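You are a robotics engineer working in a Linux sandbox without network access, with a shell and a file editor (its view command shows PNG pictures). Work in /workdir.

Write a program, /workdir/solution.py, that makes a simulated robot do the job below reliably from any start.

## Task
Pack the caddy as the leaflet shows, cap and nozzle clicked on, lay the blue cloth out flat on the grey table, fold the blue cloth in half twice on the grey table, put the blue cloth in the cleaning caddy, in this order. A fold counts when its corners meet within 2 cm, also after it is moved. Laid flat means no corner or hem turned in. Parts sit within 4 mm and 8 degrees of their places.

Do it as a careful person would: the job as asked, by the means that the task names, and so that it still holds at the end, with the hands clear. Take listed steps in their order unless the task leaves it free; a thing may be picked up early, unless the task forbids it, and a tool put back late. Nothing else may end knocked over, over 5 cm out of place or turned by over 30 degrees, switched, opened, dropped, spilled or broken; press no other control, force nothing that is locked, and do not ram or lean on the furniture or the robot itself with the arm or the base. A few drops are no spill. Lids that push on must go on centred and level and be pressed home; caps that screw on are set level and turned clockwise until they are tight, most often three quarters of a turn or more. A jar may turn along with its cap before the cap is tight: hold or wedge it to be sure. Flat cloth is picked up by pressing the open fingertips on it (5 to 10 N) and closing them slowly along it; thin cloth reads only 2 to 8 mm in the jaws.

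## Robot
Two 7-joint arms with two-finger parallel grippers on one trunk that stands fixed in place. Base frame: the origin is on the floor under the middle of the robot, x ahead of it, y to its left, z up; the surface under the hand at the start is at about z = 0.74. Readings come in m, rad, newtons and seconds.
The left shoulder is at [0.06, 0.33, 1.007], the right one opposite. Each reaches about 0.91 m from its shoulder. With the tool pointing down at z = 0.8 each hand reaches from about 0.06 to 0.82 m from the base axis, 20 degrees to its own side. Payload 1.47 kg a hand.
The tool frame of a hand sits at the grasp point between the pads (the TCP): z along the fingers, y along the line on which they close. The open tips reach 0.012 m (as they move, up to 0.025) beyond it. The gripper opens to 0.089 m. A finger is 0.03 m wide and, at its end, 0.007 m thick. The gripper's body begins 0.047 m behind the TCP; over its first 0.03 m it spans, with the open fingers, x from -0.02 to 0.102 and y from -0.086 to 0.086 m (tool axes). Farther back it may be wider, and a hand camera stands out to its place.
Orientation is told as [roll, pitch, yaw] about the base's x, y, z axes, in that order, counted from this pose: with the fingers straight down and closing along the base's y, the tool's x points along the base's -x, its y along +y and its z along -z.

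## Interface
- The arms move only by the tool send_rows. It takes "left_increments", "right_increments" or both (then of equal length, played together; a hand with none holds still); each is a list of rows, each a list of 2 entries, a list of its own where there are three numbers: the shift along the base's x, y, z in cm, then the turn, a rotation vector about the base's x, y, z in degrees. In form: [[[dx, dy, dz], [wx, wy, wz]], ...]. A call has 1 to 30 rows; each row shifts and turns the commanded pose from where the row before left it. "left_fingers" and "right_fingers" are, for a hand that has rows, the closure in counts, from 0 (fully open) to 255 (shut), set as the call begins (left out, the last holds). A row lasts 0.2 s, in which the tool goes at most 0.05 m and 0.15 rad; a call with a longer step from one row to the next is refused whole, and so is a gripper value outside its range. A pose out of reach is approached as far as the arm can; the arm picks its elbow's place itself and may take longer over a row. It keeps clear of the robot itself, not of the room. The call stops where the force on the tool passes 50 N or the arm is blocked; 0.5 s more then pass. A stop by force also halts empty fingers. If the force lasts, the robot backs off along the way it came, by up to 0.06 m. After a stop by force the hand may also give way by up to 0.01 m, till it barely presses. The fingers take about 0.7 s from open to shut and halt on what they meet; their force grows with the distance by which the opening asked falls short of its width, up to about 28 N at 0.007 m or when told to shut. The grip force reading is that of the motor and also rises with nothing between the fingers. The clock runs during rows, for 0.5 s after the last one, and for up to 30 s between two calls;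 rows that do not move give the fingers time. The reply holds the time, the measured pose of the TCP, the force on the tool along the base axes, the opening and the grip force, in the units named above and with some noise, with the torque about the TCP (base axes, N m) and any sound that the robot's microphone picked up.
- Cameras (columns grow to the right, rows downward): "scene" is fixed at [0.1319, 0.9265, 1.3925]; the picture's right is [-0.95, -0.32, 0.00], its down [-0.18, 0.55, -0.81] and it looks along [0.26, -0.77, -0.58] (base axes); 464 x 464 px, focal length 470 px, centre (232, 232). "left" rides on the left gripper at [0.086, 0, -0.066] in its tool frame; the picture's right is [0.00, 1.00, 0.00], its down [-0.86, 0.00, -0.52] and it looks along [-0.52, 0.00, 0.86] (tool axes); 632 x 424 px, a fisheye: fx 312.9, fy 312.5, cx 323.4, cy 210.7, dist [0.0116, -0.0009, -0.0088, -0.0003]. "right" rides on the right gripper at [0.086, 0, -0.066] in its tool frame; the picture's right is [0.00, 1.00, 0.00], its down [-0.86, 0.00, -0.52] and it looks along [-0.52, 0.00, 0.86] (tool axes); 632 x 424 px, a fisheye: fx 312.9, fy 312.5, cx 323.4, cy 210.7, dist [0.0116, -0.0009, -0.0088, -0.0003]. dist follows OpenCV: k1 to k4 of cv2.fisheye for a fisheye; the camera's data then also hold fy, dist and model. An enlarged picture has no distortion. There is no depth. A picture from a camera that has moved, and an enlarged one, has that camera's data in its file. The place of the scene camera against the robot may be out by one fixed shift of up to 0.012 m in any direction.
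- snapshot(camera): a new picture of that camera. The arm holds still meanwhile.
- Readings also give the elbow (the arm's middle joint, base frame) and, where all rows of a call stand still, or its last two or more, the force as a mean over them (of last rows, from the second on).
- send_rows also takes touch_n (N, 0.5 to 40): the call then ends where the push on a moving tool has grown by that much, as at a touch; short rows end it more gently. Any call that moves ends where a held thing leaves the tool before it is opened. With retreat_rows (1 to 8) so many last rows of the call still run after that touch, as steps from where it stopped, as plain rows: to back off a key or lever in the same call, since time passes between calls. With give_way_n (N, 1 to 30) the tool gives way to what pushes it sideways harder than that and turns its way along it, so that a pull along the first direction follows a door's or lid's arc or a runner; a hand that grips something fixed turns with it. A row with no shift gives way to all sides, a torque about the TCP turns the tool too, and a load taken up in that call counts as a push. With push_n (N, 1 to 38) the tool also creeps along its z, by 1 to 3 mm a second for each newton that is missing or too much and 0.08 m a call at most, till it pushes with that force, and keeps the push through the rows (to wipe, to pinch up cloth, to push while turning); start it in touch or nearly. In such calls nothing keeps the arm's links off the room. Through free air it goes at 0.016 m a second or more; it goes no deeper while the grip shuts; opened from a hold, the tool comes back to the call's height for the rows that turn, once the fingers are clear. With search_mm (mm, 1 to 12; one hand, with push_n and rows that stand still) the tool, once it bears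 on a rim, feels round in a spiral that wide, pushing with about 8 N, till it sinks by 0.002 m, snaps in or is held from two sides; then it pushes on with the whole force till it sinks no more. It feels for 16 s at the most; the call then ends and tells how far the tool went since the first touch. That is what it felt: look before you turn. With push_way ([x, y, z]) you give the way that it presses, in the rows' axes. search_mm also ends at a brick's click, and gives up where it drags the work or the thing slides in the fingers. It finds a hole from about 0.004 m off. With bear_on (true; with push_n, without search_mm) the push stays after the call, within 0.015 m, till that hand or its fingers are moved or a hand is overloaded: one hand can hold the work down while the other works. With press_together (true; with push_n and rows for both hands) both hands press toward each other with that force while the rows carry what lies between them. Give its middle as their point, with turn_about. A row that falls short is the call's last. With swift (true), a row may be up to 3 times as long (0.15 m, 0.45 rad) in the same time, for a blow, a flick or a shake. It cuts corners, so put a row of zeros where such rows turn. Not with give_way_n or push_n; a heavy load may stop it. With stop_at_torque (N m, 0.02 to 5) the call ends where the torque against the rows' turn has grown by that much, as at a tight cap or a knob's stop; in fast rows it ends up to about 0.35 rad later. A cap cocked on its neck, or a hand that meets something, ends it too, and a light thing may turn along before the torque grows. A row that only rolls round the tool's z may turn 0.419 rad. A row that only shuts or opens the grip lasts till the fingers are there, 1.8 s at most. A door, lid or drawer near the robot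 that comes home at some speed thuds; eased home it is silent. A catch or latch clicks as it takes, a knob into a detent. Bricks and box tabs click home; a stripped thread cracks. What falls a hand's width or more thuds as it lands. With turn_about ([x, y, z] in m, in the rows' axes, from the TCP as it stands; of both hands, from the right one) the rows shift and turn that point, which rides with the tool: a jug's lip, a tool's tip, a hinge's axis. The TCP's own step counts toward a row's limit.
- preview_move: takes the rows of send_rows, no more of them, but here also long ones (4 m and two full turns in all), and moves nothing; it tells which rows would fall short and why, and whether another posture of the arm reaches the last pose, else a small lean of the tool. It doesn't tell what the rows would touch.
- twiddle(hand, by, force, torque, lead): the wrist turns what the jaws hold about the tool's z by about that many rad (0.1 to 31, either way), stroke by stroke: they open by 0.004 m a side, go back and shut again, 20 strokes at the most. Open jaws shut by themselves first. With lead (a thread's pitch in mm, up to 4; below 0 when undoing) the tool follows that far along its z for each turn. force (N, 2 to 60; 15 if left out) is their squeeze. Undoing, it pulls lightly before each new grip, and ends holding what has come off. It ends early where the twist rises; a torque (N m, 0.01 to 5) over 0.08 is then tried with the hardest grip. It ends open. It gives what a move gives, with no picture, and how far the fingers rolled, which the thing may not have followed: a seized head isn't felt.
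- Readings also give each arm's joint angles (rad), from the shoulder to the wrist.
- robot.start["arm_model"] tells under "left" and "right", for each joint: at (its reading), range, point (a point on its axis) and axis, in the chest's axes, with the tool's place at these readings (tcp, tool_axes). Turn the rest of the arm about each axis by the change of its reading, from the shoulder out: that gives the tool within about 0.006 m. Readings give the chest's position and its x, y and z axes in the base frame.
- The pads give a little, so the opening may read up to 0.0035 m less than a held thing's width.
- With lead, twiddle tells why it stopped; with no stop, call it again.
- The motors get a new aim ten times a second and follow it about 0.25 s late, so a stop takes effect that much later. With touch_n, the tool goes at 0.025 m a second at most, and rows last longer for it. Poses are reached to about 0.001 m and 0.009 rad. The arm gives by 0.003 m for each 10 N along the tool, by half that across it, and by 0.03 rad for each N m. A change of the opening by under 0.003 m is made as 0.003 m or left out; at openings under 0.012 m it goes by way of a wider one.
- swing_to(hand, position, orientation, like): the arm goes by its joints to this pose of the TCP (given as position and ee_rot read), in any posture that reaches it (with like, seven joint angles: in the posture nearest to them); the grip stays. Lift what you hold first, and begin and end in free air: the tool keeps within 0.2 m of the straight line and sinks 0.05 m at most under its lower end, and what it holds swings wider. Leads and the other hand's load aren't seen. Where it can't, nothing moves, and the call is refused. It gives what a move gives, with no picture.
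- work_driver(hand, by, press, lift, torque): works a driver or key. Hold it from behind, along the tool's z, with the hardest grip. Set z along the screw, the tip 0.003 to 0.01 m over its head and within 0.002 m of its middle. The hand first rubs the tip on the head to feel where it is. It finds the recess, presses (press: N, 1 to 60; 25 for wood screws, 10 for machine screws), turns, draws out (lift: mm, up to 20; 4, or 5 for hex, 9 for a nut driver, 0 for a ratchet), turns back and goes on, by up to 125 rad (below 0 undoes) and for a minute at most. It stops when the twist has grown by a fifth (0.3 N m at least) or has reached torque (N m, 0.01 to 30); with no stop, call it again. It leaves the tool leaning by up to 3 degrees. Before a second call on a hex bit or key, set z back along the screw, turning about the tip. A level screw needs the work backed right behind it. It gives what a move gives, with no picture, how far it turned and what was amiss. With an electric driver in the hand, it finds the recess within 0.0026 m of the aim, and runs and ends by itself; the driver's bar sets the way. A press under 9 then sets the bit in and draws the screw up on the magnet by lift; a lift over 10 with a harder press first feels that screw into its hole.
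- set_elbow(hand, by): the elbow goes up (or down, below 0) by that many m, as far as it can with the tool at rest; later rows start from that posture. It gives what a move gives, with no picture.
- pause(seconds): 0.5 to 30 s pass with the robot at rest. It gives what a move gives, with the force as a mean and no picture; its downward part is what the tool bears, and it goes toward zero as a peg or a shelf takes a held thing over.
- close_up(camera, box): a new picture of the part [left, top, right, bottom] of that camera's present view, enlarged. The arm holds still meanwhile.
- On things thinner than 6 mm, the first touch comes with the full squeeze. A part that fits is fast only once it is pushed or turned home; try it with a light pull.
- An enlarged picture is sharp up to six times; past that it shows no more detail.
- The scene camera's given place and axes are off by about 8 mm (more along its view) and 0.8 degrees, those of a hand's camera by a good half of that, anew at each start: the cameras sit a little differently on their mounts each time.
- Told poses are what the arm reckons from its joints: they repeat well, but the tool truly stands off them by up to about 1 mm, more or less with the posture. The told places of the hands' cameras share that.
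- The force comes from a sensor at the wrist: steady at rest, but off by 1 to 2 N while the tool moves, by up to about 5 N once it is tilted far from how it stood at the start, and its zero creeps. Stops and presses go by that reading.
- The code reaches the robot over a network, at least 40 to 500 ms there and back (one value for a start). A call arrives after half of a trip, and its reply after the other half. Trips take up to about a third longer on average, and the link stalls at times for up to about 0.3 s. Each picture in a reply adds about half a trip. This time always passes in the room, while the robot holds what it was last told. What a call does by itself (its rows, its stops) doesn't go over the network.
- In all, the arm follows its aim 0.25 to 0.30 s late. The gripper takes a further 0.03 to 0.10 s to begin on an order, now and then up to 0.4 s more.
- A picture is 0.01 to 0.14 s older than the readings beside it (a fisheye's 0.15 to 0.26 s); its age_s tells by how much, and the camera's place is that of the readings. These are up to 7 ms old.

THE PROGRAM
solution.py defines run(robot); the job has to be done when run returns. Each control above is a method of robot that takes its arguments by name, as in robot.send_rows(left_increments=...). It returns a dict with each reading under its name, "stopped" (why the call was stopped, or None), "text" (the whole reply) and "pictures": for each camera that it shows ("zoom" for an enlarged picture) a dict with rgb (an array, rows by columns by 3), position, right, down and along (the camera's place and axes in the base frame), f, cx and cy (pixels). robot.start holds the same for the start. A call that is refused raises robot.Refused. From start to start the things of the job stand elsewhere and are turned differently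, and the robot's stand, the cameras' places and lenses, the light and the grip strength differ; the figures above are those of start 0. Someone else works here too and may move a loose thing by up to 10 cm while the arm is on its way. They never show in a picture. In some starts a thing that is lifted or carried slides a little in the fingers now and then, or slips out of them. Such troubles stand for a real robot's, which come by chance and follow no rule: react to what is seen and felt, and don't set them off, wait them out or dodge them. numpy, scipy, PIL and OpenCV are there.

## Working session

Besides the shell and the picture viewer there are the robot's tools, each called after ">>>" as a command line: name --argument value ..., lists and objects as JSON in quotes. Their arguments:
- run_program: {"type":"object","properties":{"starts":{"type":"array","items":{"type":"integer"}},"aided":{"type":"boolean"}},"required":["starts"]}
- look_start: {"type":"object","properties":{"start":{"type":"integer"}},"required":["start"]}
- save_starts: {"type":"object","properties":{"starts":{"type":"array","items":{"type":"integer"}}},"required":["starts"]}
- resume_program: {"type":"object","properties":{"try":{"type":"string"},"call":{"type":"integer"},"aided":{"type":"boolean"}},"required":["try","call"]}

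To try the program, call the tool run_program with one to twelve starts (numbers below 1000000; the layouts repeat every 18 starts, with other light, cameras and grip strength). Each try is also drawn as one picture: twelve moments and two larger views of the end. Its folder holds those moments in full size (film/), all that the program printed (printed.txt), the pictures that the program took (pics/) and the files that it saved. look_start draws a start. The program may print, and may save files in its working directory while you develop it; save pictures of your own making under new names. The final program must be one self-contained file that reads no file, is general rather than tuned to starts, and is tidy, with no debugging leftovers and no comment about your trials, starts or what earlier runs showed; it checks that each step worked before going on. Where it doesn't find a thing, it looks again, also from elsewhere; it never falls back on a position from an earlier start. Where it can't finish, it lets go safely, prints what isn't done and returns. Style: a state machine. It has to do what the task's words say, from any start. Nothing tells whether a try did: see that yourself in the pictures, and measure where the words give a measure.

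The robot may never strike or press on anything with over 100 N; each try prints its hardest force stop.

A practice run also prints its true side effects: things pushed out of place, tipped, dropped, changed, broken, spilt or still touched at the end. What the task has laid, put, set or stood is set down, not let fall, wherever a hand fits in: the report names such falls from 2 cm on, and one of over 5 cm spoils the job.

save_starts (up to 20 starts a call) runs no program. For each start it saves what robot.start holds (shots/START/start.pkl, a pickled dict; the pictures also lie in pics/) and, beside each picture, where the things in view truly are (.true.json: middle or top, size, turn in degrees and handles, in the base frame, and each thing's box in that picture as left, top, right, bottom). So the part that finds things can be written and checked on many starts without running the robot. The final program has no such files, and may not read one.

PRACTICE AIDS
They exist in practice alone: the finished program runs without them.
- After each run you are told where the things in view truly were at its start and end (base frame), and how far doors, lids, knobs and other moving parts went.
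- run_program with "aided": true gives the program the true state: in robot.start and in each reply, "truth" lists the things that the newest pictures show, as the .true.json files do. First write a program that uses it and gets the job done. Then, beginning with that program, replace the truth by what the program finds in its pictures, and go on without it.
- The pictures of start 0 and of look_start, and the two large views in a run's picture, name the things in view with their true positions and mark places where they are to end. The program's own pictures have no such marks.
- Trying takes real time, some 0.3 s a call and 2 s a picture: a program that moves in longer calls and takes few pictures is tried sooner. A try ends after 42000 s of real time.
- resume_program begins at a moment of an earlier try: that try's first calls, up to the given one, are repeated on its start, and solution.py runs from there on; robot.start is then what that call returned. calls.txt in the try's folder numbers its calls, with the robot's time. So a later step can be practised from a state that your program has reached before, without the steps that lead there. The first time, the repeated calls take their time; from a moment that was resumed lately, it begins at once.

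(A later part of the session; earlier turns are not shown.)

```bash
cd /workdir && cat lc.sh lg.sh && for s in 0 2 5; do echo "=== $s"; ./lc.sh 030_start$s 0 70 230; done
```

```text
#!/bin/bash
# lc.sh run [from] [lines] [cols]
sed -n "/${2:-AFTER_PACKING}/,\$p" runs/$1/log.txt | grep -v "slab\|calib\|the force on the tool changed" | head -${3:-70} | sed -E 's/ real=[0-9]+//; s/, /,/g; s/ +/ /g; s/(0\.[0-9]{3})[0-9]/\1/g' | cut -c1-${4:-170}
#!/bin/bash
# lg.sh run from_regex [count]
grep -v "parts \|slab\|calib\|the force on the tool changed" runs/$1/log.txt | sed -n "/$2/,\$p" | head -${3:-40} | sed -E 's/ real=[0-9]+//; s/ +/ /g; s/(0\.[0-9]{3})[0-9]/\1/g' | cut -c1-${4:-190}
=== 0
#0 t=0.0 LOOK_ROUND | l [0.380 0.094 1.0581] gap 88.7
 parts nozzle s0.46 [0.432 0.314 0.745] t100.0 ERR[ -3.2 6.9 -18.1] T100 | cap s0.69 [0.342 0.208 0.773 ] t0.0 ERR[-4.8 0.8 0. ] T0 | brush s0.46 [0.395 0.254 0.802 ] t0.0 ERR[-6.5 2.9 0. ] T0 | blower s0.88 [0.541 0.320 0.787] t0
 parts nozzle s0.48 [0.441 0.313 0.763] t100.0 ERR[ 5.4 5.9 -0.1] T100 | cap s0.56 [0.346 0.207 0.773 ] t0.0 ERR[-0.6 -0.4 0. ] T0 | brush s0.38 [0.401 0.253 0.802 ] t0.0 ERR[-0.9 1.6 0. ] T0 | blower s0.88 [0.550 0.315 0.787] t0.
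#10 t=10.1 NEXT_PART | l [0.379 0.329 1.0584] gap 88.7
#10 t=10.1 REACH_FOR_PART spray | l [0.379 0.329 1.0584] gap 88.7
 plan right g70/52 1.04: az300 ln-20 c0.07 o56 > az225 ln70 c0.51 o56 FINAL
 see spray s0.58 [0.523 0.168 0.758] t90.0 ERR[ 1.3 -3.1 0.3] T90
 plan right g70/52 0.80: az295 ln-20 c0.07 o56 > az225 ln70 c0.51 o56 FINAL
#13 t=27.7 GRASP_PART spray | r [0.532 0.153 0.833] gap 88.7
#16 t=34.0 CARRY_PART spray | r [0.524 0.166 0.771 ] gap 35.4
 seat True caddy s1.00 hole ERR[-0.3 -0.2 -0. ]
#19 t=43.4 AIM_PART spray | r [ 0.405 -0.461 0.867] gap 35.4
 held nominal spray s1.00 [ 0.396 -0.470 0.864] t0.3 ERR[-0.2 0.3 4.4] T0 | fit spray s0.28 [ 0.397 -0.470 0.864] t0.4 ERR[0.1 0.6 4.3] T0 d_tool [-0.2 0. -0.4] dang 0.1
#20 t=43.4 SEAT_PART spray | r [ 0.405 -0.461 0.867] gap 35.4
 down 27.2 F [-2.1 0.4 -2.8]
 #23 send_rows TEXT the right tool went since the first touch: [0.003,0.004,-0.000]
 press 8 {'search_mm': 5} z 0.805 F [-5.4 2.1 6.1] gap 35.4 False [0.357,-0.51,0.799]
 press 5 {} z 0.805 F [-4.9 1.9 5.1] gap 35.7 False [0.357,-0.51,0.799]
#26 t=69.9 CHECK_SEAT spray | r [ 0.411 -0.456 0.835] gap 56.8
 seated True spray s0.65 [ 0.356 -0.510 0.797] t0.1 ERR[-0.5 -0.5 -0.3] T0 off [ 0.9 -0.7 -0.8]
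#28 t=71.1 NOTE_PACKED spray | r [ 0.410 -0.457 0.835] gap 88.4
#28 t=71.1 NEXT_PART spray | r [ 0.410 -0.457 0.835] gap 88.4
#28 t=71.1 FIND_PART brush | r [ 0.410 -0.457 0.835] gap 88.4
 parts nozzle s0.46 [0.445 0.314 0.763] t100.0 ERR[ 9.1 6.9 -0.1] T100 | cap s0.58 [0.346 0.205 0.773 ] t0.0 ERR[-0.4 -2.7 0. ] T0 | brush s0.37 [0.400 0.257 0.802 ] t0.0 ERR[-1.9 5.6 0. ] T0 | blower s0.89 [0.553 0.315 0.787] t0.
#30 t=74.7 REACH_FOR_PART brush | r [ 0.410 -0.457 0.835] gap 88.4
 plan left g38/54 0.79: az270 ln38 c0.13 o36 > az270 ln38 c0.21 o36 FINAL
 see brush s0.45 [0.401 0.252 0.802 ] t0.0 ERR[-0.8 0.2 0. ] T0
 plan left g38/54 0.78: az270 ln37 c0.13 o36 > az270 ln38 c0.21 o36 FINAL
#33 t=88.0 GRASP_PART brush | l [0.400 0.306 0.861] gap 88.7
#36 t=93.4 CARRY_PART brush | l [0.401 0.261 0.810] gap 16.7
 change_posture left [ 0.358 -0.375 1.0208] [ 1.115 0.634 0.002 1.251 0.431 0.691 -0.709]
#39 t=100.7 AIM_PART brush | l [ 0.357 -0.376 0.904] gap 16.7
 held nominal brush s1.00 [ 0.357 -0.385 0.896] t0.3 ERR[ 0.5 0.6 -0.2] T0 | fit brush s0.50 [ 0.357 -0.385 0.896] t0.3 ERR[ 0.5 0.7 -0.3] T0 d_tool [-0.1 -0. 0.1] dang 0.0
 seat True caddy s1.00 hole ERR[-1.2 -0.2 -0.1]
#40 t=100.7 SEAT_PART brush | l [ 0.357 -0.376 0.904] gap 16.7
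 down 0.0 F [-0.3 0.7 2.5]
#44 t=108.2 CHECK_SEAT brush | l [ 0.357 -0.375 0.870] gap 36.0
 seated True brush s0.69 [ 0.358 -0.425 0.802] t0.1 ERR[0.2 0.6 0.4] T0 off [-0.4 -0.8 0.4]
#46 t=109.5 NOTE_PACKED brush | l [ 0.357 -0.376 0.871] gap 88.7
#46 t=109.5 NEXT_PART brush | l [ 0.357 -0.376 0.871] gap 88.7
#46 t=109.5 FIND_PART blower | l [ 0.357 -0.376 0.871] gap 88.7
 parts nozzle s0.40 [0.431 0.316 0.745] t100.0 ERR[ -4.6 8.8 -18.1] T100 | cap s0.75 [0.346 0.209 0.773 ] t0.0 ERR[-0.9 1.3 0. ] T0 | blower s0.89 [0.541 0.323 0.787] t0.0 ERR[ -3. 8.2 -17.5] T0
#48 t=115.7 REACH_FOR_PART blower | l [0.540 0.200 1.0585] gap 88.7
 plan left g40/50 0.70: az285 ln40 c0.14 o70 > az240 ln39 c0.14 o70 FINAL
 see blower s0.94 [0.543 0.315 0.805] t0.0 ERR[-0.8 0.5 0.5] T0
 plan left g40/50 0.52: az284 ln40 c0.14 o70 > az240 ln39 c0.14 o70 FINAL
#50 t=121.3 GRASP_PART blower | l [0.528 0.368 0.846] gap 88.7
#53 t=127.1 CARRY_PART blower | l [0.542 0.321 0.815] gap 43.2
#54 t=133.0 AIM_PART blower | l [ 0.384 -0.298 0.895] gap 43.2
 held nominal blower s1.00 [ 0.382 -0.304 0.885] t0.4 ERR[1. 1. 0.2] T1 | fit blower s0.29 [ 0.381 -0.304 0.884] t0.4 ERR[ 0.7 0.3 -0.8] T1 d_tool [-0.1 -0. 1.3] dang 0.1
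 seat True caddy s0.73 hole ERR[-0.1 3.3 -0. ]
#55 t=133.0 SEAT_PART blower | l [ 0.384 -0.298 0.895] gap 43.2
 down 23.0 F [0.3 0.1 0.9]
 #58 send_rows TEXT the left tool went since the first touch: [0.001,0.006,-0.000]
 press 8 {'search_mm': 5} z 0.802 F [-2. -2.2 9. ] gap 43.2 False [0.362,-0.333,0.792]
#60 t=158.8 CHECK_SEAT blower | l [ 0.389 -0.286 0.854] gap 70.7
 seated True blower s1.00 [ 0.361 -0.332 0.791] t0.1 ERR[-0.1 0.5 -0.5] T0 off [-0.1 1.2 -1. ]
#62 t=159.9 NOTE_PACKED blower | l [ 0.388 -0.287 0.855] gap 88.7
#62 t=159.9 NEXT_PART blower | l [ 0.388 -0.287 0.855] gap 88.7
#62 t=159.9 FIND_PART cap | l [ 0.388 -0.287 0.855] gap 88.7
 parts nozzle s0.47 [0.44 0.311 0.745] t100.0 ERR[ 4. 3.6 -18.1] T100 | cap s0.55 [0.344 0.205 0.773 ] t0.0 ERR[-2.5 -2. 0. ] T0
#64 t=166.1 REACH_FOR_PART cap | l [0.38 0.330 1.0592] gap 88.7
 plan right g0/19 0.37: az75 ln0 c0.00 o47 > az315 ln0 c0.00 o47 FINAL
 see cap s0.73 [0.346 0.208 0.773 ] t0.0 ERR[-0.2 1.7 -0. ] T0
 plan right g0/19 0.20: az90 ln0 c0.00 o47 > az315 ln0 c0.00 o47 FINAL
#67 t=178.1 GRASP_PART cap | r [0.345 0.205 0.856] gap 88.4
#70 t=183.5 CARRY_PART cap | r [0.346 0.209 0.791] gap 27.5
#71 t=189.6 AIM_PART cap | r [ 0.359 -0.504 0.969] gap 27.5
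 held nominal cap s1.00 [ 0.359 -0.504 0.950] t0.1 ERR[ 1.2 -0.4 -0.1] T0 | fit cap s0.99 [ 0.358 -0.503 0.949] t0.2 ERR[ 0.7 0.1 -1.4] T0 d_tool [-0.7 0.1 1.3] dang 0.1
 seat True caddy s0.75 base spray s0.63 [ 0.358 -0.505 0.797] t0.1 ERR[ 0.6 -1.2 -0.3] T0
=== 2
#0 t=0.0 LOOK_ROUND | l [0.446 0.124 1.0087] gap 88.8
 parts brush s0.50 [0.393 0.301 0.802 ] t0.0 ERR[-0.6 7.9 0. ] T0 | nozzle s0.41 [0.511 0.381 0.745] t100.0 ERR[176.8 59. -18.1] T100 | blower s0.83 [0.518 0.432 0.766 ] t82.6 ERR[ 3.5 3.8 -0. ] T83 | spray s0.55 [0.451 0.277 0.81
 parts brush s0.37 [0.394 0.294 0.802 ] t0.0 ERR[0.2 0.6 0. ] T0 | nozzle s0.59 [0.334 0.323 0.745] t100.0 ERR[ -0.1 1.7 -18.1] T100 | blower s0.87 [0.520 0.434 0.766 ] t82.6 ERR[ 5.3 5.3 -0. ] T83 | spray s0.61 [0.450 0.274 0.793
#10 t=10.7 NEXT_PART | l [0.379 0.328 1.058 ] gap 88.8
#10 t=10.7 REACH_FOR_PART spray | l [0.379 0.328 1.058 ] gap 88.8
 plan right g40/60 0.73: az120 ln39 c0.14 o56 > az59 ln40 c0.14 o56 FINAL
 see spray s0.61 [0.448 0.274 0.811] t0.1 ERR[-0.6 -0.2 0.5] T0
 plan right g40/60 0.46: az119 ln39 c0.14 o56 > az59 ln40 c0.14 o56 FINAL
#13 t=28.9 GRASP_PART spray | r [0.475 0.232 0.857] gap 88.8
#16 t=35.6 CARRY_PART spray | r [0.451 0.268 0.825] gap 35.2
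#17 t=42.1 AIM_PART spray | r [ 0.484 -0.546 0.906] gap 35.2
 held nominal spray s1.00 [ 0.488 -0.540 0.892] t0.2 ERR[ 0.1 0.6 -0.4] T0 | fit spray s0.72 [ 0.488 -0.540 0.891] t0.2 ERR[ 0.3 0.9 -1.2] T0 d_tool [-0.3 -0. 0.9] dang 0.0
 seat True caddy s1.00 hole ERR[-0.5 0. -0.1]
#18 t=42.1 SEAT_PART spray | r [ 0.484 -0.546 0.906] gap 35.2
 down -0.9 F [0.1 0.1 0.4]
#22 t=50.6 CHECK_SEAT spray | r [ 0.483 -0.549 0.873] gap 56.4
 seated True spray s1.00 [ 0.509 -0.506 0.797] t1.1 ERR[ 0.3 0.8 -0.9] T0 off [ 0.9 0.6 -1.4]
#24 t=51.9 NOTE_PACKED spray | r [ 0.483 -0.549 0.873] gap 88.3
#24 t=51.9 NEXT_PART spray | r [ 0.483 -0.549 0.873] gap 88.3
#24 t=51.9 FIND_PART brush | r [ 0.483 -0.549 0.873] gap 88.3
 parts brush s0.33 [0.390 0.297 0.802 ] t0.0 ERR[-3.4 3. 0. ] T0 | nozzle s0.62 [0.333 0.324 0.745] t100.0 ERR[ -0.7 1.1 -18.1] T100 | blower s0.87 [0.520 0.433 0.766 ] t82.6 ERR[ 5.1 4.9 -0. ] T83 | cap s0.88 [0.214 0.198 0.755 ]
#26 t=55.5 REACH_FOR_PART brush | r [ 0.483 -0.549 0.873] gap 88.3
 plan right g38/54 0.61: az104 ln38 c0.13 o36 > az44 ln38 c0.13 o36 FINAL
 see brush s0.69 [0.394 0.294 0.802 ] t0.0 ERR[0. 0.3 0. ] T0
 plan right g38/54 0.49: az104 ln38 c0.13 o36 > az44 ln38 c0.13 o36 FINAL
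#29 t=68.6 GRASP_PART brush | r [0.402 0.250 0.86 ] gap 88.3
#32 t=74.7 CARRY_PART brush | r [0.395 0.285 0.810] gap 16.8
#33 t=81.2 AIM_PART brush | r [ 0.394 -0.510 0.906] gap 16.8
 held nominal brush s1.00 [ 0.400 -0.504 0.898 ] t0.4 ERR[-0.3 0.5 -0. ] T0 | fit brush s0.00 [ 0.400 -0.504 0.898 ] t0.4 ERR[-0.3 0.5 -0. ] T0 d_tool [0. 0. 0.] dang 0.0
 seat True caddy s0.92 hole ERR[-0.6 0.7 -0.1]
#34 t=81.2 SEAT_PART brush | r [ 0.394 -0.510 0.906] gap 16.8
 down -0.1 F [ 0.1 -0.1 0.6]
#38 t=89.3 CHECK_SEAT brush | r [ 0.394 -0.509 0.871] gap 36.1
 seated True brush s0.72 [ 0.429 -0.475 0.802] t0.1 ERR[-0. 0.7 0.2] T0 off [-0.4 0.1 0.2]
#40 t=90.6 NOTE_PACKED brush | r [ 0.394 -0.509 0.871] gap 88.8
#40 t=90.6 NEXT_PART brush | r [ 0.394 -0.509 0.871] gap 88.8
#40 t=90.6 FIND_PART blower | r [ 0.394 -0.509 0.871] gap 88.8
 parts nozzle s0.62 [0.333 0.324 0.745] t100.0 ERR[ -0.7 1.1 -18.1] T101 | blower s0.87 [0.516 0.433 0.766 ] t82.6 ERR[ 1.8 4.5 -0. ] T83 | cap s0.88 [0.214 0.198 0.755 ] t0.0 ERR[-0.2 3.2 0. ] T180
#42 t=93.6 REACH_FOR_PART blower | r [ 0.394 -0.509 0.871] gap 88.8
 plan left g65/50 1.35: az90 ln-17 c0.06 o70 > az255 ln65 c0.83 o70 FINAL
 see blower s0.88 [0.513 0.429 0.765] t82.6 ERR[-1.1 0.5 -0.1] T83
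 plan left g65/50 1.25: az95 ln-17 c0.06 o70 > az255 ln65 c0.83 o70 FINAL
#45 t=105.8 GRASP_PART blower | l [0.517 0.457 0.835] gap 88.8
#48 t=112.4 CARRY_PART blower | l [0.513 0.434 0.774 ] gap 42.8
 seat True caddy s1.00 hole ERR[ 0.6 -0.3 -0. ]
#52 t=124.6 AIM_PART blower | l [ 0.368 -0.381 0.87 ] gap 42.8
 held nominal blower s1.00 [ 0.366 -0.388 0.864] t0.2 ERR[0.2 0.3 0.4] T1 | fit blower s0.21 [ 0.365 -0.389 0.863] t0.0 ERR[-0.1 -0.6 -0.8] T1 d_tool [-0.7 0. 1.3] dang 0.2
#53 t=124.6 SEAT_PART blower | l [ 0.368 -0.381 0.87 ] gap 42.8
 down 0.7 F [ 0.8 -0.4 0.5]
#57 t=132.8 CHECK_SEAT blower | l [ 0.368 -0.381 0.835] gap 70.4
 seated True blower s0.94 [ 0.351 -0.447 0.792] t0.4 ERR[ 0.6 -1.1 0.5] T0 off [0.8 0.2 0. ]
#59 t=133.9 NOTE_PACKED blower | l [ 0.368 -0.381 0.835] gap 88.3
#59 t=133.9 NEXT_PART blower | l [ 0.368 -0.381 0.835] gap 88.3
#59 t=133.9 FIND_PART cap | l [ 0.368 -0.381 0.835] gap 88.3
 #60 send_rows TEXT left hand out of reach,approached as far as the arm can: row 10 (row 10: the arm would meet the other arm; short by 0.009 m and 0.052 rad)
 NOT ARRIVED left [ -85.5 -312.5 -143.6] q [ 0.763 0.541 0.572 1.71 0.201 0.621 -0.613] want [ 1.1844 -0.431 0.002 2.3128 -0.561 1.1089 1.4033]
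 parts nozzle s0.62 [0.333 0.324 0.745] t100.0 ERR[ -0.7 1.1 -18.1] T101 | cap s0.88 [0.214 0.198 0.755 ] t0.0 ERR[-0.2 3.2 0. ] T180
 parts nozzle s0.57 [0.332 0.323 0.745] t100.0 ERR[ -1.2 0.8 -18.1] T101 | cap s0.87 [0.214 0.198 0.755 ] t0.0 ERR[-0.1 3.9 0. ] T180
#63 t=145.6 REACH_FOR_PART cap | l [0.380 0.329 1.0594] gap 88.3
 plan right g35/20 0.86: az135 ln35 c0.12 o47 > az74 ln36 c0.13 o47 FINAL
 see cap s0.00 [0.249 0.118 0.755 ] t180.0 ERR[-0.7 0.1 0. ] T180
 plan right g160/12 2.25: az14 ln-20 c0.07 o47 > az0 ln70 c0.59 o47 @0.53,0.17
#67 t=157.1 REACH_FOR_PART cap | r [0.248 0.164 0.827] gap 88.8
 plan right g160/12 2.25: az14 ln-20 c0.07 o47 > az0 ln70 c0.59 o47 @0.53,0.17
 see cap s0.63 [0.251 0.118 0.755 ] t180.0 ERR[ 1. 0.6 -0. ] T180
 plan right g160/12 2.08: az15 ln-20 c0.07 o47 > az0 ln70 c0.59 o47 @0.53,0.17
#69 t=165.9 GRASP_PART cap | r [0.281 0.126 0.832] gap 88.8
#72 t=172.4 CARRY_PART cap | r [0.261 0.122 0.771] gap 27.6
#73 t=178.6 SET_PART_DOWN cap | r [0.51 0.169 0.795] gap 27.6
 down 1.6 F [ 0.1 -0.5 0.5]
=== 5
#0 t=0.0 LOOK_ROUND | l [0.425 0.181 1.075 ] gap 88.8
 parts nozzle s0.60 [0.525 0.416 0.745] t100.0 ERR[320.1 109.2 -0.1] T100 | spray s0.76 [0.561 0.255 0.758] t90.0 ERR[0.5 1.4 0.3] T90 | brush s0.36 [0.390 0.355 0.802 ] t0.0 ERR[-2.4 6.3 0. ] T0 | blower s0.86 [0.535 0.468 0.766 
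 parts nozzle s0.42 [0.523 0.409 0.762] t0.0 ERR[318.9 102.9 16.9] T100 | spray s0.78 [0.557 0.257 0.758] t90.0 ERR[-3.3 3.2 0.3] T90 | brush s0.37 [0.387 0.349 0.802 ] t0.0 ERR[-5.3 0.4 0. ] T0 | blower s0.87 [0.533 0.465 0.766 ]
#10 t=12.7 NEXT_PART | l [0.380 0.329 1.0587] gap 88.8
#10 t=12.7 REACH_FOR_PART spray | l [0.380 0.329 1.0587] gap 88.8
 plan left g70/52 1.15: az270 ln-20 c0.07 o56 > az240 ln70 c0.72 o56 FINAL
 see spray s0.54 [0.561 0.257 0.758] t90.0 ERR[0. 3.2 0.3] T90
 plan left g70/52 1.00: az274 ln-20 c0.07 o56 > az240 ln70 c0.72 o56 FINAL
#13 t=31.4 GRASP_PART spray | l [0.557 0.231 0.833] gap 88.8
#16 t=39.4 CARRY_PART spray | l [0.561 0.253 0.771] gap 35.2
 seat True caddy s0.93 hole ERR[ 1.4 2.6 -0.1]
#19 t=47.9 AIM_PART spray | l [ 0.329 -0.209 0.868] gap 35.2
 held nominal spray s1.00 [ 0.322 -0.221 0.865] t0.3 ERR[-0.1 0.9 -2.8] T1 | fit spray s0.66 [ 0.322 -0.221 0.865] t0.2 ERR[-0.3 0.4 -2.9] T1 d_tool [ 0.1 -0.1 0.5] dang 0.1
#20 t=47.9 SEAT_PART spray | l [ 0.329 -0.209 0.868] gap 35.2
 down -2.4 F [-0.7 1.1 -0.3]
#24 t=56.6 CHECK_SEAT spray | l [ 0.328 -0.208 0.832] gap 56.4
 seated True spray s0.68 [ 0.290 -0.274 0.797] t0.1 ERR[-1.2 -0.8 -0.4] T0 off [-0.3 0.3 -0.9]
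#26 t=58.2 NOTE_PACKED spray | l [ 0.328 -0.209 0.832] gap 88.4
#26 t=58.2 NEXT_PART spray | l [ 0.328 -0.209 0.832] gap 88.4
#26 t=58.2 FIND_PART brush | l [ 0.328 -0.209 0.832] gap 88.4
 parts nozzle s0.44 [0.523 0.409 0.762] t0.0 ERR[318.7 102.8 16.9] T100 | brush s0.37 [0.387 0.345 0.802 ] t0.0 ERR[-5.8 -3.4 0. ] T0 | blower s0.88 [0.533 0.465 0.766 ] t82.6 ERR[ 0.6 1.5 -0. ] T83 | cap s0.86 [0.331 0.384 0.755 
#28 t=64.8 REACH_FOR_PART brush | l [0.380 0.33 1.0598] gap 88.4
 plan left g38/54 0.58: az270 ln38 c0.13 o36 > az225 ln38 c0.13 o36 FINAL
 see brush s0.55 [0.392 0.349 0.802 ] t0.0 ERR[-0.6 0.4 -0. ] T0
 plan left g38/54 0.46: az270 ln37 c0.13 o36 > az225 ln38 c0.13 o36 FINAL
#30 t=73.5 GRASP_PART brush | l [0.387 0.394 0.861] gap 88.4
#33 t=80.0 CARRY_PART brush | l [0.393 0.358 0.810] gap 16.8
#34 t=85.5 AIM_PART brush | l [ 0.402 -0.205 0.905] gap 16.8
 held nominal brush s1.00 [ 0.396 -0.211 0.897] t0.1 ERR[0.5 0.5 0.2] T0 | fit brush s0.00 [ 0.396 -0.211 0.897] t0.1 ERR[0.5 0.5 0.2] T0 d_tool [0. 0. 0.] dang 0.0
 seat True caddy s0.96 hole ERR[-0.7 0.6 -0.1]
#35 t=85.5 SEAT_PART brush | l [ 0.402 -0.205 0.905] gap 16.8
 down 0.0 F [-0.7 0.7 1.1]
#39 t=94.7 CHECK_SEAT brush | l [ 0.405 -0.204 0.871] gap 36.0
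 seated True brush s0.49 [ 0.369 -0.238 0.801] t0.0 ERR[-0.2 0.9 -0.1] T0 off [ 0.2 0.3 -0.1]
#41 t=96.1 NOTE_PACKED brush | l [ 0.405 -0.204 0.871] gap 88.4
#41 t=96.1 NEXT_PART brush | l [ 0.405 -0.204 0.871] gap 88.4
#41 t=96.1 FIND_PART blower | l [ 0.405 -0.204 0.871] gap 88.4
 parts nozzle s0.48 [0.359 0.395 0.745] t100.0 ERR[154.8 88.4 -0.1] T100 | blower s0.87 [0.534 0.465 0.766 ] t82.6 ERR[ 1.6 1.2 -0. ] T83 | cap s0.83 [0.328 0.376 0.755 ] t180.0 ERR[ -7.2 -2.3 -18. ] T0
#43 t=102.9 REACH_FOR_PART blower | l [0.480 0.500 1.0589] gap 88.4
 plan left g65/50 1.11: az90 ln-17 c0.06 o70 > az255 ln65 c0.65 o70 FINAL
 see blower s0.87 [0.532 0.463 0.766 ] t82.7 ERR[-0.6 -1. 0. ] T83
 plan left g65/50 1.00: az94 ln-17 c0.06 o70 > az255 ln65 c0.65 o70 FINAL
#45 t=111.0 GRASP_PART blower | l [0.534 0.489 0.835] gap 88.4
#48 t=118.9 CARRY_PART blower | l [0.532 0.468 0.774] gap 42.8
 seat True caddy s0.84 hole ERR[-0.7 1.8 -0.1]
#52 t=130.8 AIM_PART blower | l [ 0.464 -0.139 0.870] gap 42.8
 held nominal blower s1.00 [ 0.462 -0.146 0.863] t0.0 ERR[-0.5 0.5 -1.4] T0 | fit blower s0.28 [ 0.462 -0.147 0.863 ] t0.1 ERR[-0.8 -0.6 -2. ] T0 d_tool [-0.1 -0. 1.3] dang 0.1
#53 t=130.8 SEAT_PART blower | l [ 0.464 -0.139 0.870] gap 42.8
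 down -1.0 F [-0.3 1.4 1.4]
#57 t=140.1 CHECK_SEAT blower | l [ 0.464 -0.138 0.835 ] gap 70.4
 seated True blower s0.95 [ 0.446 -0.203 0.791] t0.2 ERR[-0.6 -0.5 -0.6] T0 off [-0. 0.8 -1.1]
#59 t=141.4 NOTE_PACKED blower | l [ 0.464 -0.138 0.834] gap 88.4
#59 t=141.4 NEXT_PART blower | l [ 0.464 -0.138 0.834] gap 88.4
#59 t=141.4 FIND_PART cap | l [ 0.464 -0.138 0.834] gap 88.4
 parts nozzle s0.39 [0.348 0.396 0.745] t100.0 ERR[143.3 89.7 -0.1] T100 | cap s0.89 [0.336 0.378 0.755 ] t0.0 ERR[ 0.5 -0.7 -18. ] T0
#61 t=148.2 REACH_FOR_PART cap | l [0.299 0.469 1.0607] gap 88.4
 plan NO PLAN
 see cap s0.87 [0.335 0.379 0.773 ] t0.0 ERR[-0.2 0.8 -0. ] T0
 plan left g35/20 0.96: az269 ln34 c0.12 o47 > az225 ln35 c0.39 o47 FINAL
#63 t=154.4 REACH_FOR_PART cap | l [0.336 0.396 0.888] gap 88.4
 plan left g35/20 0.96: az269 ln34 c0.12 o47 > az225 ln35 c0.39 o47 FINAL
 see cap s0.97 [0.336 0.379 0.773 ] t0.0 ERR[ 0.2 0.5 -0. ] T0
 plan left g35/20 0.92: az270 ln35 c0.12 o47 > az225 ln35 c0.39 o47 FINAL
#65 t=158.7 GRASP_PART cap | l [0.335 0.428 0.846] gap 88.4
#68 t=165.1 CARRY_PART cap | l [0.336 0.390 0.793 ] gap 28.1
#69 t=171.2 AIM_PART cap | l [ 0.324 -0.239 0.958] gap 28.1
 held nominal cap s1.00 [ 0.317 -0.247 0.938] t0.2 ERR[ 1. 1.3 -0.5] T0 | fit cap s0.78 [ 0.316 -0.248 0.938] t0.2 ERR[ 0.6 1. -0.9] T0 d_tool [0.2 0.2 0.6] dang 0.2
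 seat True caddy s0.90 base spray s1.00 [ 0.292 -0.272 0.797] t0.1 ERR[ 0.5 0.4 -0.6] T0
#70 t=171.2 SEAT_PART cap | l [ 0.324 -0.239 0.958] gap 28.1
 down 1.5 F [-0.3 1. 1.3]
```

```bash
cd /workdir && cat src/h_fold.py
```

```text
# ---------------------------------------------------------------- folding the cloth

STEPS = ("pack the caddy", "lay the cloth out flat", "fold the cloth once", "fold the cloth twice", "put the cloth in the caddy")


class Folder(Packer):
    """The states that lay the cloth flat, fold it twice and put it in the caddy."""

    def __init__(self, robot):
        super().__init__(robot)
        self.hem = self.quad = self.hem_end = self.unrolling = self.flap = self.open_side = self.stowing = None
        self.grips, self.pinched, self.misleading = {}, {}, []
        self.cloth_centre, self.shear, self.steps_done = np.array([0.44, 0.0, TABLE]), 0.0, 0

    def after_packing(self):
        self.steps_done = 1
        if self.room.cloth.any():
            self.cloth_centre = GRID[self.room.cloth].mean(0)
        return self.find_corners

    def go(self, routes, step=Body.STEP, gap=None, **options):
        gaps = None if gap is None else dict.fromkeys(routes, gap)
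        return self.body.follow(self.body.through(routes, step), gaps, **options)

    def shift(self, hands, shifts, step=Body.STEP, gap=None, **options):
        """Moves the hands through places that are given from where each of them is."""
        return self.go({hand: [(self.body.at(hand) + shift, None) for shift in shifts] for hand in hands}, step, gap, **options)

    def holds_cloth(self, hands):
        return all(self.body.gap(hand) > 0.0008 for hand in hands)

    def planner(self):
        return ClothPlanner(self.body, self.room)

    def outline(self, hand, point, radius):
        return Outline(self.cameras.look(hand, point + radius * SPOKES, 0.0))

    def note_cloth(self, outline):
        """Takes the cloth's place from an outline, and tells whether that is where it was expected."""
        before = self.cloth_centre
        if outline.area > 0.005:
            self.cloth_centre = at_height(outline.points.mean(0), TABLE)
            self.room.cloth = paint(np.zeros(GRID.shape[:2], np.float32), outline.points, 1) > 0
        return outline.area > 0.005 and np.linalg.norm(self.cloth_centre - before) < 0.06

    def look_at_folded(self, radius):
        """The cloth's four sides as seen from straight above; the other hand meanwhile looks where the caddy is."""
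        for _ in range(3):
            x, y, _ = self.cloth_centre
            caddy = self.room.slabs[CADDY].centre
            self.travel({"left": overhead(x, y, 0.99 + radius, 20), "right": overhead(caddy[0], min(caddy[1], y - 0.33))},
                        gaps=dict.fromkeys(HANDS, FULL_GAP))
            outline = self.outline("left", self.cloth_centre, radius)
            if outline.seen.mean() < 0.9:
                outline = Outline(self.cameras.look("left"))
            if self.note_cloth(outline):
                break
        self.see_slab(CADDY, self.cameras.look("right"))
        return outline.quad

    def hover(self, poses, gap=FULL_GAP):
        return self.travel({hand: (at_height(p, 0.86), R) for hand, (p, R) in poses.items()}, gaps=dict.fromkeys(poses, gap))

    def see_corner(self, hand, corner, within=0.025):
        return self.outline(hand, corner.point, within + 0.045).corner_near(corner.point, corner.outward, within)

    def still_there(self, hand, corner):
        """Whether a close look shows a corner of the folded cloth where it was."""
        points = self.outline(hand, corner.point, 0.07).points
        return np.linalg.norm(points[(points @ corner.outward).argmax()] - corner.point) < 0.025

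    def trust(self, corner):
        """A corner's score, less for each time that a try near it came to nothing."""
        return corner.score - 0.5 * sum(np.linalg.norm(corner.point - point) < 0.015 for point in self.misleading)

    def find_corners(self):
        """Looks at the crumpled cloth from both sides, and picks two corners that share a hem, or else one."""
        self.attempt("find two corners of the cloth", 12)
        x, y, _ = self.cloth_centre
        self.room.cloth_top, self.steps_done, self.pinched = TABLE + 0.075, 1, {}
        self.travel({hand: overhead(x, y + 0.15 * side, 1.14, 22) for hand, side in SIDE.items()},
                    gaps=dict.fromkeys(HANDS, FULL_GAP))
        wide = {hand: self.cameras.look(hand) for hand in HANDS}
        self.see_slab(CADDY, wide["right"])
        self.see_slab(BOARD, wide["left"])
        whole = max((Outline(view) for view in wide.values()), key=lambda outline: outline.area)
        if not self.note_cloth(whole):
            return self.find_corners if whole.area > 0.005 else self.find_cloth
        planner = self.planner()
        places = {way: planner.flat_place(way) for way in (1, -1)}
        if places[1][1] < 0.006 and BOARD in self.room.slabs and self.attempts["make room for the cloth"] < 2:
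            return self.widen_gap
        outlines = {hand: Outline(self.cameras.look(hand, whole.points[::10], 0.02)) for hand in HANDS}
        hems = {way: hem for way, (hem, _) in places.items()}
        if self.choose_pair(planner, outlines, hems):
            return self.take_corners
        if not self.choose_corner(planner, outlines, hems):
            return self.find_corners
        (hand, (corner, along)), = self.grips.items()
        has_room = planner.ease([{hand: [pinch_pose(corner.point, *corner.hem(along))]}], 0.04)[0] > 0.02
        return self.take_corners if has_room else self.slide_corner

    def pair_merit(self, outline, left, right, way):
        """How likely two corners are the ends of one hem that runs round the far (1) or the near side (-1)."""
        start = outline.index_of(right.point)
        length = way * (outline.index_of(left.point) - start) % len(outline.points)
        apart = left.point - right.point
        if apart[1] < 0.1 or not 250 < length < 400 or np.linalg.norm(apart) > CLOTH_SIDE + 0.02:
            return -9.0
        return (min(self.trust(left), self.trust(right)) + 0.3 * (self.trust(left) + self.trust(right)) - 0.2 * (way < 0)
                - 50 * max(outline.hollow(start, way * length) - 0.012, 0) - 0.02 * max(length - 365, 0))

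    def choose_pair(self, planner, outlines, hems):
        pairs = [(self.pair_merit(outlines["left"], left, right, way), way, {"left": left, "right": right})
                 for left, right, way in product(*(outlines[hand].corners[:5] for hand in HANDS), hems)]
        for merit, way, corners in sorted(pairs, key=lambda pair: -pair[0]):
            if merit < 0.5:
                break
            grips = {hand: (corner, corner.edges[int(SIDE[hand] * way < 0)]) for hand, corner in corners.items()}
            hang = replace(hems[way], half=0.135).routes(LAYING[:1])
            routes = {hand: [pinch_pose(corner.point, *corner.hem(along))] + hang[hand] for hand, (corner, along) in grips.items()}
            if planner.ease([routes], 0.04, 0.12)[0] > 0.02:
                self.hem, self.grips, self.unrolling = hems[way], grips, None
                return True
        return False

    def choose_corner(self, planner, outlines, hems):
        """Picks a corner from which a free hem leads off, to be drawn straight towards the side of the hand that takes it."""
        choices = []
        for (hand, outline), spin in product(outlines.items(), (1, -1)):
            for corner in outline.corners[:4]:
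                start, along = outline.index_of(corner.point), corner.edges[int(spin > 0)]
                end = outline.points[(start + 310 * spin) % len(outline.points)]
                chord = corner.point - end
                way = heading(azimuth_of(chord) + spin * 3.2 * max(0.41 - np.linalg.norm(chord), 0))
                if way[1] * SIDE[hand] > 0.5:
                    route, ease = planner.unrolling(hand, end, way)
                    merit = self.trust(corner) - 30 * outline.hollow(start, 310 * spin) - 0.2 * (spin * SIDE[hand] > 0)
                    choices += [(merit, hand, corner, along, end, route, -spin * SIDE[hand])] * int(ease > 0.02)
        if choices:
            _, hand, corner, along, self.hem_end, self.unrolling, way = max(choices, key=lambda choice: choice[0])
            self.hem, self.grips = hems[way], {hand: (corner, along)}
        return bool(choices)

    def slide_corner(self):
        """Presses lightly on a corner that lies too close to something, and slides it clear."""
        (hand, (corner, along)), = self.grips.items()
        route = self.planner().sliding(hand, corner, along)
        if route is None:
            self.misleading += [corner.point] * 3
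        elif self.hover({hand: route[0]}) and self.still_there(hand, corner):
            self.go({hand: [(route[0][0] + z * UP, None) for z in (0.08, 0.07, 0.008)]}, 0.02, 0)
            self.go({hand: route[:1] * 3}, push_n=4)
            self.shift([hand], [route[1][0] - route[0][0]], 0.008, push_n=4)
            self.shift([hand], [0.02 * UP, 0.08 * UP], 0.02)
        return self.find_corners

    def find_cloth(self):
        x, y = LOOKOUTS[self.attempt("find the cloth", 6) % len(LOOKOUTS)]
        self.note_cloth(Outline(self.look_down_on(x, y)))
        return self.find_corners

    def widen_gap(self):
        """Pushes the end of the board that is in the cloth's way a little aside."""
        self.attempt("make room for the cloth", 2)
        board = self.room.slabs[BOARD]
        x, y, _ = board.own(min(self.room.slabs[CADDY].place(CADDY.outline), key=lambda corner: -corner[1]))
        ends = [board.place([0, along, 0]) for along in (0.11, -0.11)]
        self.push_board(np.sign(x), (0.11, -0.11)[int(np.argmin([end[1] for end in ends]))], 0.012 + 0.05)
        return self.find_corners

    def push_board(self, side, along, distance):
        """Pushes against one of the board's long sides with the shut fingers of the left hand."""
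        board, arm = self.room.slabs[BOARD], self.body.arms["left"]
        p, push = at_height(board.place([side * 0.056, along, 0]), TABLE + 0.032), -side * heading(board.yaw)
        R = max((tool_axes(board.yaw + flip * np.pi / 2) for flip in (1, -1)), key=lambda R: arm.slack(arm.posture(p, R)))
        self.park("right")
        self.travel({"left": (p + 0.035 * UP, R)}, gaps={"left": 0})
        if not self.body.move("left", p, R, step=0.005, touch_n=4)["stopped"]:
            self.body.move("left", p + distance * push, R, step=0.005, touch_n=15)
        self.shift(["left"], [-0.008 * push, 0.06 * UP - 0.008 * push])

    def pinch(self, grips):
        """Pinches the hem beside each of these corners after a close look; gives the corners that are then held."""
        held = {}
        for gap, outside in ((0.04, 0.005), (0.05, 0.01)):
            todo = {hand: grip for hand, grip in grips.items() if hand not in held}
            if not todo or not self.hover({hand: pinch_pose(corner.point, *corner.hem(along)) for hand, (corner, along) in todo.items()}):
                break
            seen = {hand: self.see_corner(hand, corner, 0.04 if gap > 0.04 else 0.025) for hand, (corner, _) in todo.items()}
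            if None in seen.values():
                break
            grips = grips | {hand: (seen[hand], along) for hand, (_, along) in todo.items()}
            poses = {hand: pinch_pose(seen[hand].point, *seen[hand].hem(todo[hand][1]), gap, outside) for hand in todo}
            self.go({hand: [(p + 0.06 * UP, R), (p + 0.03 * UP, R), (p + 0.008 * UP, R)] for hand, (p, R) in poses.items()},
                    0.02, gap)
            self.go({hand: [pose] * 3 for hand, pose in poses.items()}, push_n=7)
            self.shift(todo, [0.0005 * UP] * 2, gap=0)
            held |= {hand: seen[hand] for hand in todo if self.holds_cloth([hand])}
            missed = [hand for hand in todo if hand not in held]
            if missed:
                self.shift(missed, [0.02 * UP, 0.06 * UP], 0.02)
        self.misleading += [corner.point for hand, (corner, _) in grips.items() if hand not in held]
        return held

    def let_cloth_go(self, hands, out):
        """Opens while moving outward, so that the pinched pleat unrolls."""
        self.shift(hands, [0.05 * out, 0.05 * out + 0.03 * UP], 0.025, 0.05)
        self.pinched = {}

    def take_corners(self):
        self.pinched |= self.pinch({hand: grip for hand, grip in self.grips.items() if hand not in self.pinched})
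        if len(self.pinched) == 2:
            return self.hang_cloth
        if len(self.pinched) == 1 and self.unrolling is None:
            hand, = self.pinched
            self.hem_end = self.grips[other(hand)][0].point
            self.unrolling, _ = self.planner().unrolling(hand, self.hem_end, SIDE[hand] * self.hem.line)
        return self.unroll_hem if self.pinched else self.find_corners

    def unroll_hem(self):
        """Peels the hem up by the corner that is held and draws it straight, which brings its other end out."""
        hand, = self.pinched
        if not self.unrolling:
            return self.put_corner_down
        x, y, _ = self.hem_end
        self.travel({other(hand): overhead(x, y - 0.09 * SIDE[hand], 1.08, 22)}, gaps={other(hand): FULL_GAP})
        self.go({hand: [(self.body.at(hand) + 0.05 * UP, None)] + self.unrolling}, 0.03)
        if not self.holds_cloth([hand]):
            return self.find_corners
        p, R = self.unrolling[-1]
        further = [(p - 0.05 * R[:, 0] + 0.06 * UP, R), (p - 0.05 * R[:, 0], R)]
        self.unrolling = further if len(self.unrolling) > 2 and self.planner().ease([{hand: further}], 0.04)[0] > 0.02 else []
        return self.find_hem_end

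    def find_hem_end(self):
        """Looks for the corner at the end of the hem that runs down from the hand."""
        holder, = self.pinched
        hand, p = other(holder), self.body.at(holder)
        edge = int(SIDE[hand] * self.hem.out[0] < 0)
        ends = [corner for corner in self.outline(hand, self.hem_end, 0.13).corners
                if 0.2 < np.linalg.norm(corner.point - p) < CLOTH_SIDE + 0.02
                and angle(corner.edges[edge], at_height(p - corner.point, 0)) < 0.6]
        end = max(ends, key=self.trust, default=None)
        if end is None or self.trust(end) < (0.2 if self.unrolling else -0.6):
            return self.unroll_hem
        self.grips[hand], self.hem_end = (end, end.edges[edge]), end.point
        return self.take_corners

    def put_corner_down(self):
        (hand, corner), = self.pinched.items()
        p, R = pinch_pose(corner.point, *corner.hem(self.grips[hand][1]))
        self.go({hand: [(at_height(p, 0.9), R), (at_height(p, 0.8), R)]}, 0.03)
        self.let_cloth_go([hand], 0.6 * corner.hem(self.grips[hand][1])[1])
        self.misleading.append(corner.point)
        return self.find_corners

    def hang_cloth(self):
        """Lifts the cloth by two corners till it hangs free, and stretches the hem between them."""
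        self.attempt("lay the cloth flat", 7)
        hang = replace(self.hem, half=0.135).routes(LAYING[:1])
        self.go({hand: [(self.body.at(hand) + 0.05 * UP, None)] + hang[hand] for hand in HANDS})
        self.go(replace(self.hem, half=0.175).routes(LAYING[:1]), touch_n=2)
        return self.draw_out

    def draw_out(self):
        self.hem.half = np.linalg.norm(self.body.at("left") - self.body.at("right")) / 2 - 0.002
        self.go(self.hem.routes(LAYING), 0.035)
        self.let_cloth_go(HANDS, self.hem.out)
        self.cloth_centre, self.misleading = self.hem.middle, []
        return self.check_flat

    def check_flat(self):
        self.quad = self.look_at_folded(0.24)
        if self.quad is None or not self.quad.is_flat(0.009 + 0.0015 * self.attempts["lay the cloth flat"]):
            return self.find_corners
        self.room.cloth_top, self.steps_done = TABLE + 0.03, 2
        return self.first_fold

    def first_fold(self):
        """Lifts the cloth by its near hem and lays half of it down, turned so that the hands can later take an end."""
        self.attempt("fold the cloth", 5)
        out = self.quad.normal(-heading(0))
        line, planner = np.cross(out, UP), self.planner()
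        self.hem = planner.strip_place(self.quad.centre)
        corners = {hand: self.quad.corner(out + side * line) for hand, side in SIDE.items()}
        far = [self.quad.corner(side * line - out).point for side in SIDE.values()]
        self.shear = (corners["left"].point + corners["right"].point - far[0] - far[1]) @ unit(far[0] - far[1]) / 2
        self.pinched = self.pinch({hand: (corners[hand], -side * line) for hand, side in SIDE.items()})
        if len(self.pinched) < 2:
            if self.pinched:
                self.shift(self.pinched, [0.035 * UP], 0.02)
                self.let_cloth_go(self.pinched, out)
            return self.check_flat
        self.hem.half = np.linalg.norm(self.body.at("left") - self.body.at("right")) / 2
        lifted = Hem(self.quad.centre, line, out, self.hem.half)
        routes = {hand: [(self.body.at(hand) + 0.03 * UP, None)] + route
                  for hand, route in lifted.routes([(0.07, 1.0), (0.04, HANG + 0.01)]).items()}
        start, swing = lifted.middle + 0.04 * out, (azimuth_of(self.hem.line) - azimuth_of(line) + np.pi) % (2 * np.pi) - np.pi
        for share in np.linspace(0, 1, 7)[1:]:
            R = turn(share * swing * UP)
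            turned = Hem(start + share * (self.hem.middle - start), R @ line, R @ out, self.hem.half)
            routes = {hand: routes[hand] + route for hand, route in turned.routes([(0, HANG + 0.01 - 0.005 * share)]).items()}
        self.go(routes, 0.035)
        self.body.still(HANDS, 2)
        self.go(self.hem.routes(HALVING[1:]), 0.03)
        return self.close_first_fold

    def close_first_fold(self):
        """Looks where the lower corners lie and brings the held ones down on them, sharing out the cloth's skew;
        the lower layer is left standing out a little at the far end."""
        hem, targets = self.hem, {}
        for hand, side in SIDE.items():
            expected = Corner(hem.middle + side * CLOTH_SIDE / 2 * hem.line, np.array([-hem.out, -side * hem.line]))
            seen = self.outline(hand, expected.point, 0.09).square_corner(expected, 0.05) or expected
            targets[hand] = seen.point + max(self.shear / 2, 0.002) * hem.line + self.shear / 2 * side * hem.out
        line = unit(at_height(targets["left"] - targets["right"], 0))
        self.hem = Hem((targets["left"] + targets["right"]) / 2, line, np.cross(UP, line), hem.half)
        self.go(self.hem.routes([(-0.057, 0.825), (-0.045, 0.81)]), 0.02)
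        self.let_cloth_go(HANDS, self.hem.out)
        self.cloth_centre, self.open_side = self.hem.middle - CLOTH_SIDE / 4 * self.hem.out, self.hem.out
        return self.check_first_fold

    def check_first_fold(self):
        self.quad = self.look_at_folded(0.22)
        if self.quad is None or not self.quad.measures(CLOTH_SIDE + 0.004, CLOTH_SIDE / 2, 0.022):
            return self.find_corners
        self.steps_done, self.open_side = 3, self.quad.normal(self.open_side)
        return self.second_fold

    def second_fold(self):
        """Ploughs up both layers at the far end, with the outer fingers on the table."""
        self.attempt("fold the cloth again", 6)
        end, gap = self.quad.normal(np.cross(UP, self.open_side)), 0.048
        corner, across = self.quad.corner(self.open_side + 2 * end), np.cross(end, UP)
        lean = turn(np.radians(4) * np.cross(UP, end))
        tips = {hand: (at_height(place + 0.005 * end, TABLE + 0.0003), lean @ tool_axes(azimuth_of(camera)))
                for hand, (place, camera) in side_by_side(corner.point, end, across).items()}
        poses = {hand: (by_tip(tip, R, gap, end), R) for hand, (tip, R) in tips.items()}
        self.hover({hand: (p + (0.02 if hand == "right" else 0.1) * R[:, 0], R) for hand, (p, R) in poses.items()})
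        if not self.still_there("right", corner):
            return self.check_first_fold
        self.go({hand: [(p + 0.07 * UP, R), (p + 0.012 * UP, R), (p + 0.003 * UP, R)] for hand, (p, R) in poses.items()}, 0.025, gap)
        if not all(self.body.is_at(hand, p + 0.003 * UP, R, 0.006) for hand, (p, R) in poses.items()):
            self.shift(HANDS, [0.08 * UP])
            return self.check_first_fold
        self.go({hand: [(p - 0.001 * UP, R)] * 3 for hand, (p, R) in poses.items()}, push_n=5)
        for share in (2 / 3, 1 / 3):
            self.shift(HANDS, [-gap / 6 * end], gap=share * gap, push_n=5)
        self.shift(HANDS, [-0.005 * end + 0.001 * UP] * 2, gap=0)
        if not self.holds_cloth(HANDS):
            self.shift(HANDS, [np.zeros(3), 0.02 * end + 0.01 * UP, 0.02 * end + 0.06 * UP], 0.02, 0.03)
            return self.check_first_fold
        self.flap = (corner, end)
        return self.close_second_fold

    def close_second_fold(self):
        """Turns the end over, looks whether the strip has slid meanwhile, and wipes the held hems down on the near ones."""
        corner, end = self.flap
        across, target = np.cross(end, UP), self.quad.corner(self.open_side - 2 * end)
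        goal = target.point + 0.047 * end + (self.body.at("right") - corner.point) @ across * across
        way = at_height(goal - self.body.at("right"), 0)
        self.shift(HANDS, [share * way + z * UP for share, z in ((0.02, 0.02), (0.2, 0.09), (0.5, 0.12), (0.8, 0.075))], 0.025)
        seen = self.outline("right", target.point, 0.08).square_corner(target, 0.03) or target
        way = at_height(goal + (seen.point - target.point) @ end * end, 0.781) - self.body.at("right")
        self.shift(HANDS, [way + 0.012 * end + 0.015 * UP, way], 0.02)
        self.shift(HANDS, [-0.065 * end, -0.07 * end + 0.03 * UP], 0.02, 0.03)
        self.go({hand: [(self.body.at(hand) + 0.06 * self.body.pose(hand)[1][:, 0] + 0.07 * UP, None)] for hand in HANDS})
        self.cloth_centre = target.point + CLOTH_SIDE / 4 * (end - across)
        return self.check_second_fold

    def check_second_fold(self):
        self.quad = self.look_at_folded(0.15)
        if self.quad is None or not self.quad.measures(CLOTH_SIDE / 2 + 0.003, CLOTH_SIDE / 2 + 0.003, 0.025):
            return self.find_corners
        self.steps_done, self.open_side = 4, self.quad.normal(self.open_side)
        return self.take_folded if self.open_corner().point[0] < NEAR_EDGE - OVERHANG + 0.005 else self.push_to_edge

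    def open_corner(self):
        """The corner of the twice folded cloth at which its own four corners lie."""
        return self.quad.corner(self.open_side + np.cross(self.open_side, UP))

    def push_to_edge(self):
        """Pushes the folded cloth by its far side, with the open fingers, till its open corner is over the table's edge."""
        self.attempt("bring the cloth to the table's edge", 5)
        forward = self.quad.normal(np.cross(self.open_side, UP))
        distance = (NEAR_EDGE - OVERHANG - self.open_corner().point[0]) / forward[0]
        back = np.mean([self.quad.corner(side * self.open_side - forward).point for side in (1, -1)], axis=0)
        touch, R = at_height(back - 0.011 * forward, TABLE + tip_length(FULL_GAP) + 0.0015), tool_axes(azimuth_of(-forward))
        start = touch - 0.016 * forward
        if self.hover({"left": (start, R)}):
            self.go({"left": [(start + 0.02 * UP, R), (start, R), (start, R)]}, 0.02)
            self.go({"left": [(touch + distance * forward, R)]}, 0.012)
            self.shift(["left"], [-0.012 * forward, 0.1 * UP - 0.012 * forward])
            self.cloth_centre = self.cloth_centre + distance * forward
        return self.check_second_fold

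    def take_folded(self):
        """Reaches under the open corner where it stands out, and takes all four layers by their faces."""
        self.attempt("pick up the folded cloth", 4)
        corner, gap = self.open_corner(), 0.06
        x = max(corner.point[0] - 0.003, NEAR_EDGE - 0.024)

        def poses(stations, gap=gap):
            return {"right": [under_edge(corner.point, x, z, gap) for x, z in stations]}

        self.travel({"left": overhead(*LOOKOUTS[0])})
        if not self.travel({"right": under_edge(corner.point, x - 0.03, 0.82, gap)}, gaps={"right": gap}):
            return self.check_second_fold
        if not self.still_there("right", corner):
            return self.check_second_fold
        self.go(poses([(x - 0.012, TABLE + 0.02), (x - 0.002, TABLE + 0.006)]), 0.02)
        self.go(poses([(x, TABLE + 0.003), (NEAR_EDGE - 0.014, TABLE - 0.003), (NEAR_EDGE - 0.004, TABLE - 0.014),
                       (NEAR_EDGE - 0.003, TABLE - 0.012)]), 0.005, touch_n=4)
        self.go(poses([(NEAR_EDGE - 0.0025, TABLE + 0.002), (NEAR_EDGE + 0.003, TABLE + 0.004)]), 0.006)
        for narrower in (0.04, 0.02, 0.0):
            self.go(poses([(NEAR_EDGE + 0.003, TABLE + 0.004)], max(narrower, 0.006)), gap=narrower)
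        if self.holds_cloth(["right"]):
            return self.stow_folded
        self.shift(["right"], [np.zeros(3), [-0.02, 0, 0.03], [-0.02, 0, 0.08]], 0.02, 0.04)
        return self.check_second_fold

    def stow_folded(self):
        """Lifts the cloth till it hangs by that corner, and draws it into the caddy's tray."""
        route, way = self.planner().stowing()
        p, R = self.body.pose("right")
        self.go({"right": [(p + [0.005, 0, 0.03], R), (p + [0.07, 0, 0.13], R), (p + [0.12, 0, 0.3], tool_axes(-np.pi / 2))]}, 0.03)
        self.go({"right": [(at_height(self.body.at("right"), route[0][0][2]), None)]}, 0.03)
        self.body.follow({"right": self.body.rows_along("right", self.body.way_round("right", *route[0]), 0.035)})
        self.body.still(["right"], 2)
        if not self.holds_cloth(["right"]):
            return self.find_corners
        self.go({"right": route}, 0.025)
        self.shift(["right"], [0.012 * way + 0.004 * UP, 0.03 * way + 0.03 * UP, 0.03 * way + 0.08 * UP], 0.015, 0.035)
        return self.check_stowed

    def check_stowed(self):
        tray = self.room.slabs[CADDY].place(CADDY.pockets[0].mean(0))
        self.travel({"right": overhead(*tray[:2], 1.1, 20)}, gaps={"right": FULL_GAP})
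        self.outline("right", tray, 0.17)
        self.steps_done = 5
        return self.finish

    def finish(self):
        for hand in HANDS:
            self.park(hand)
```

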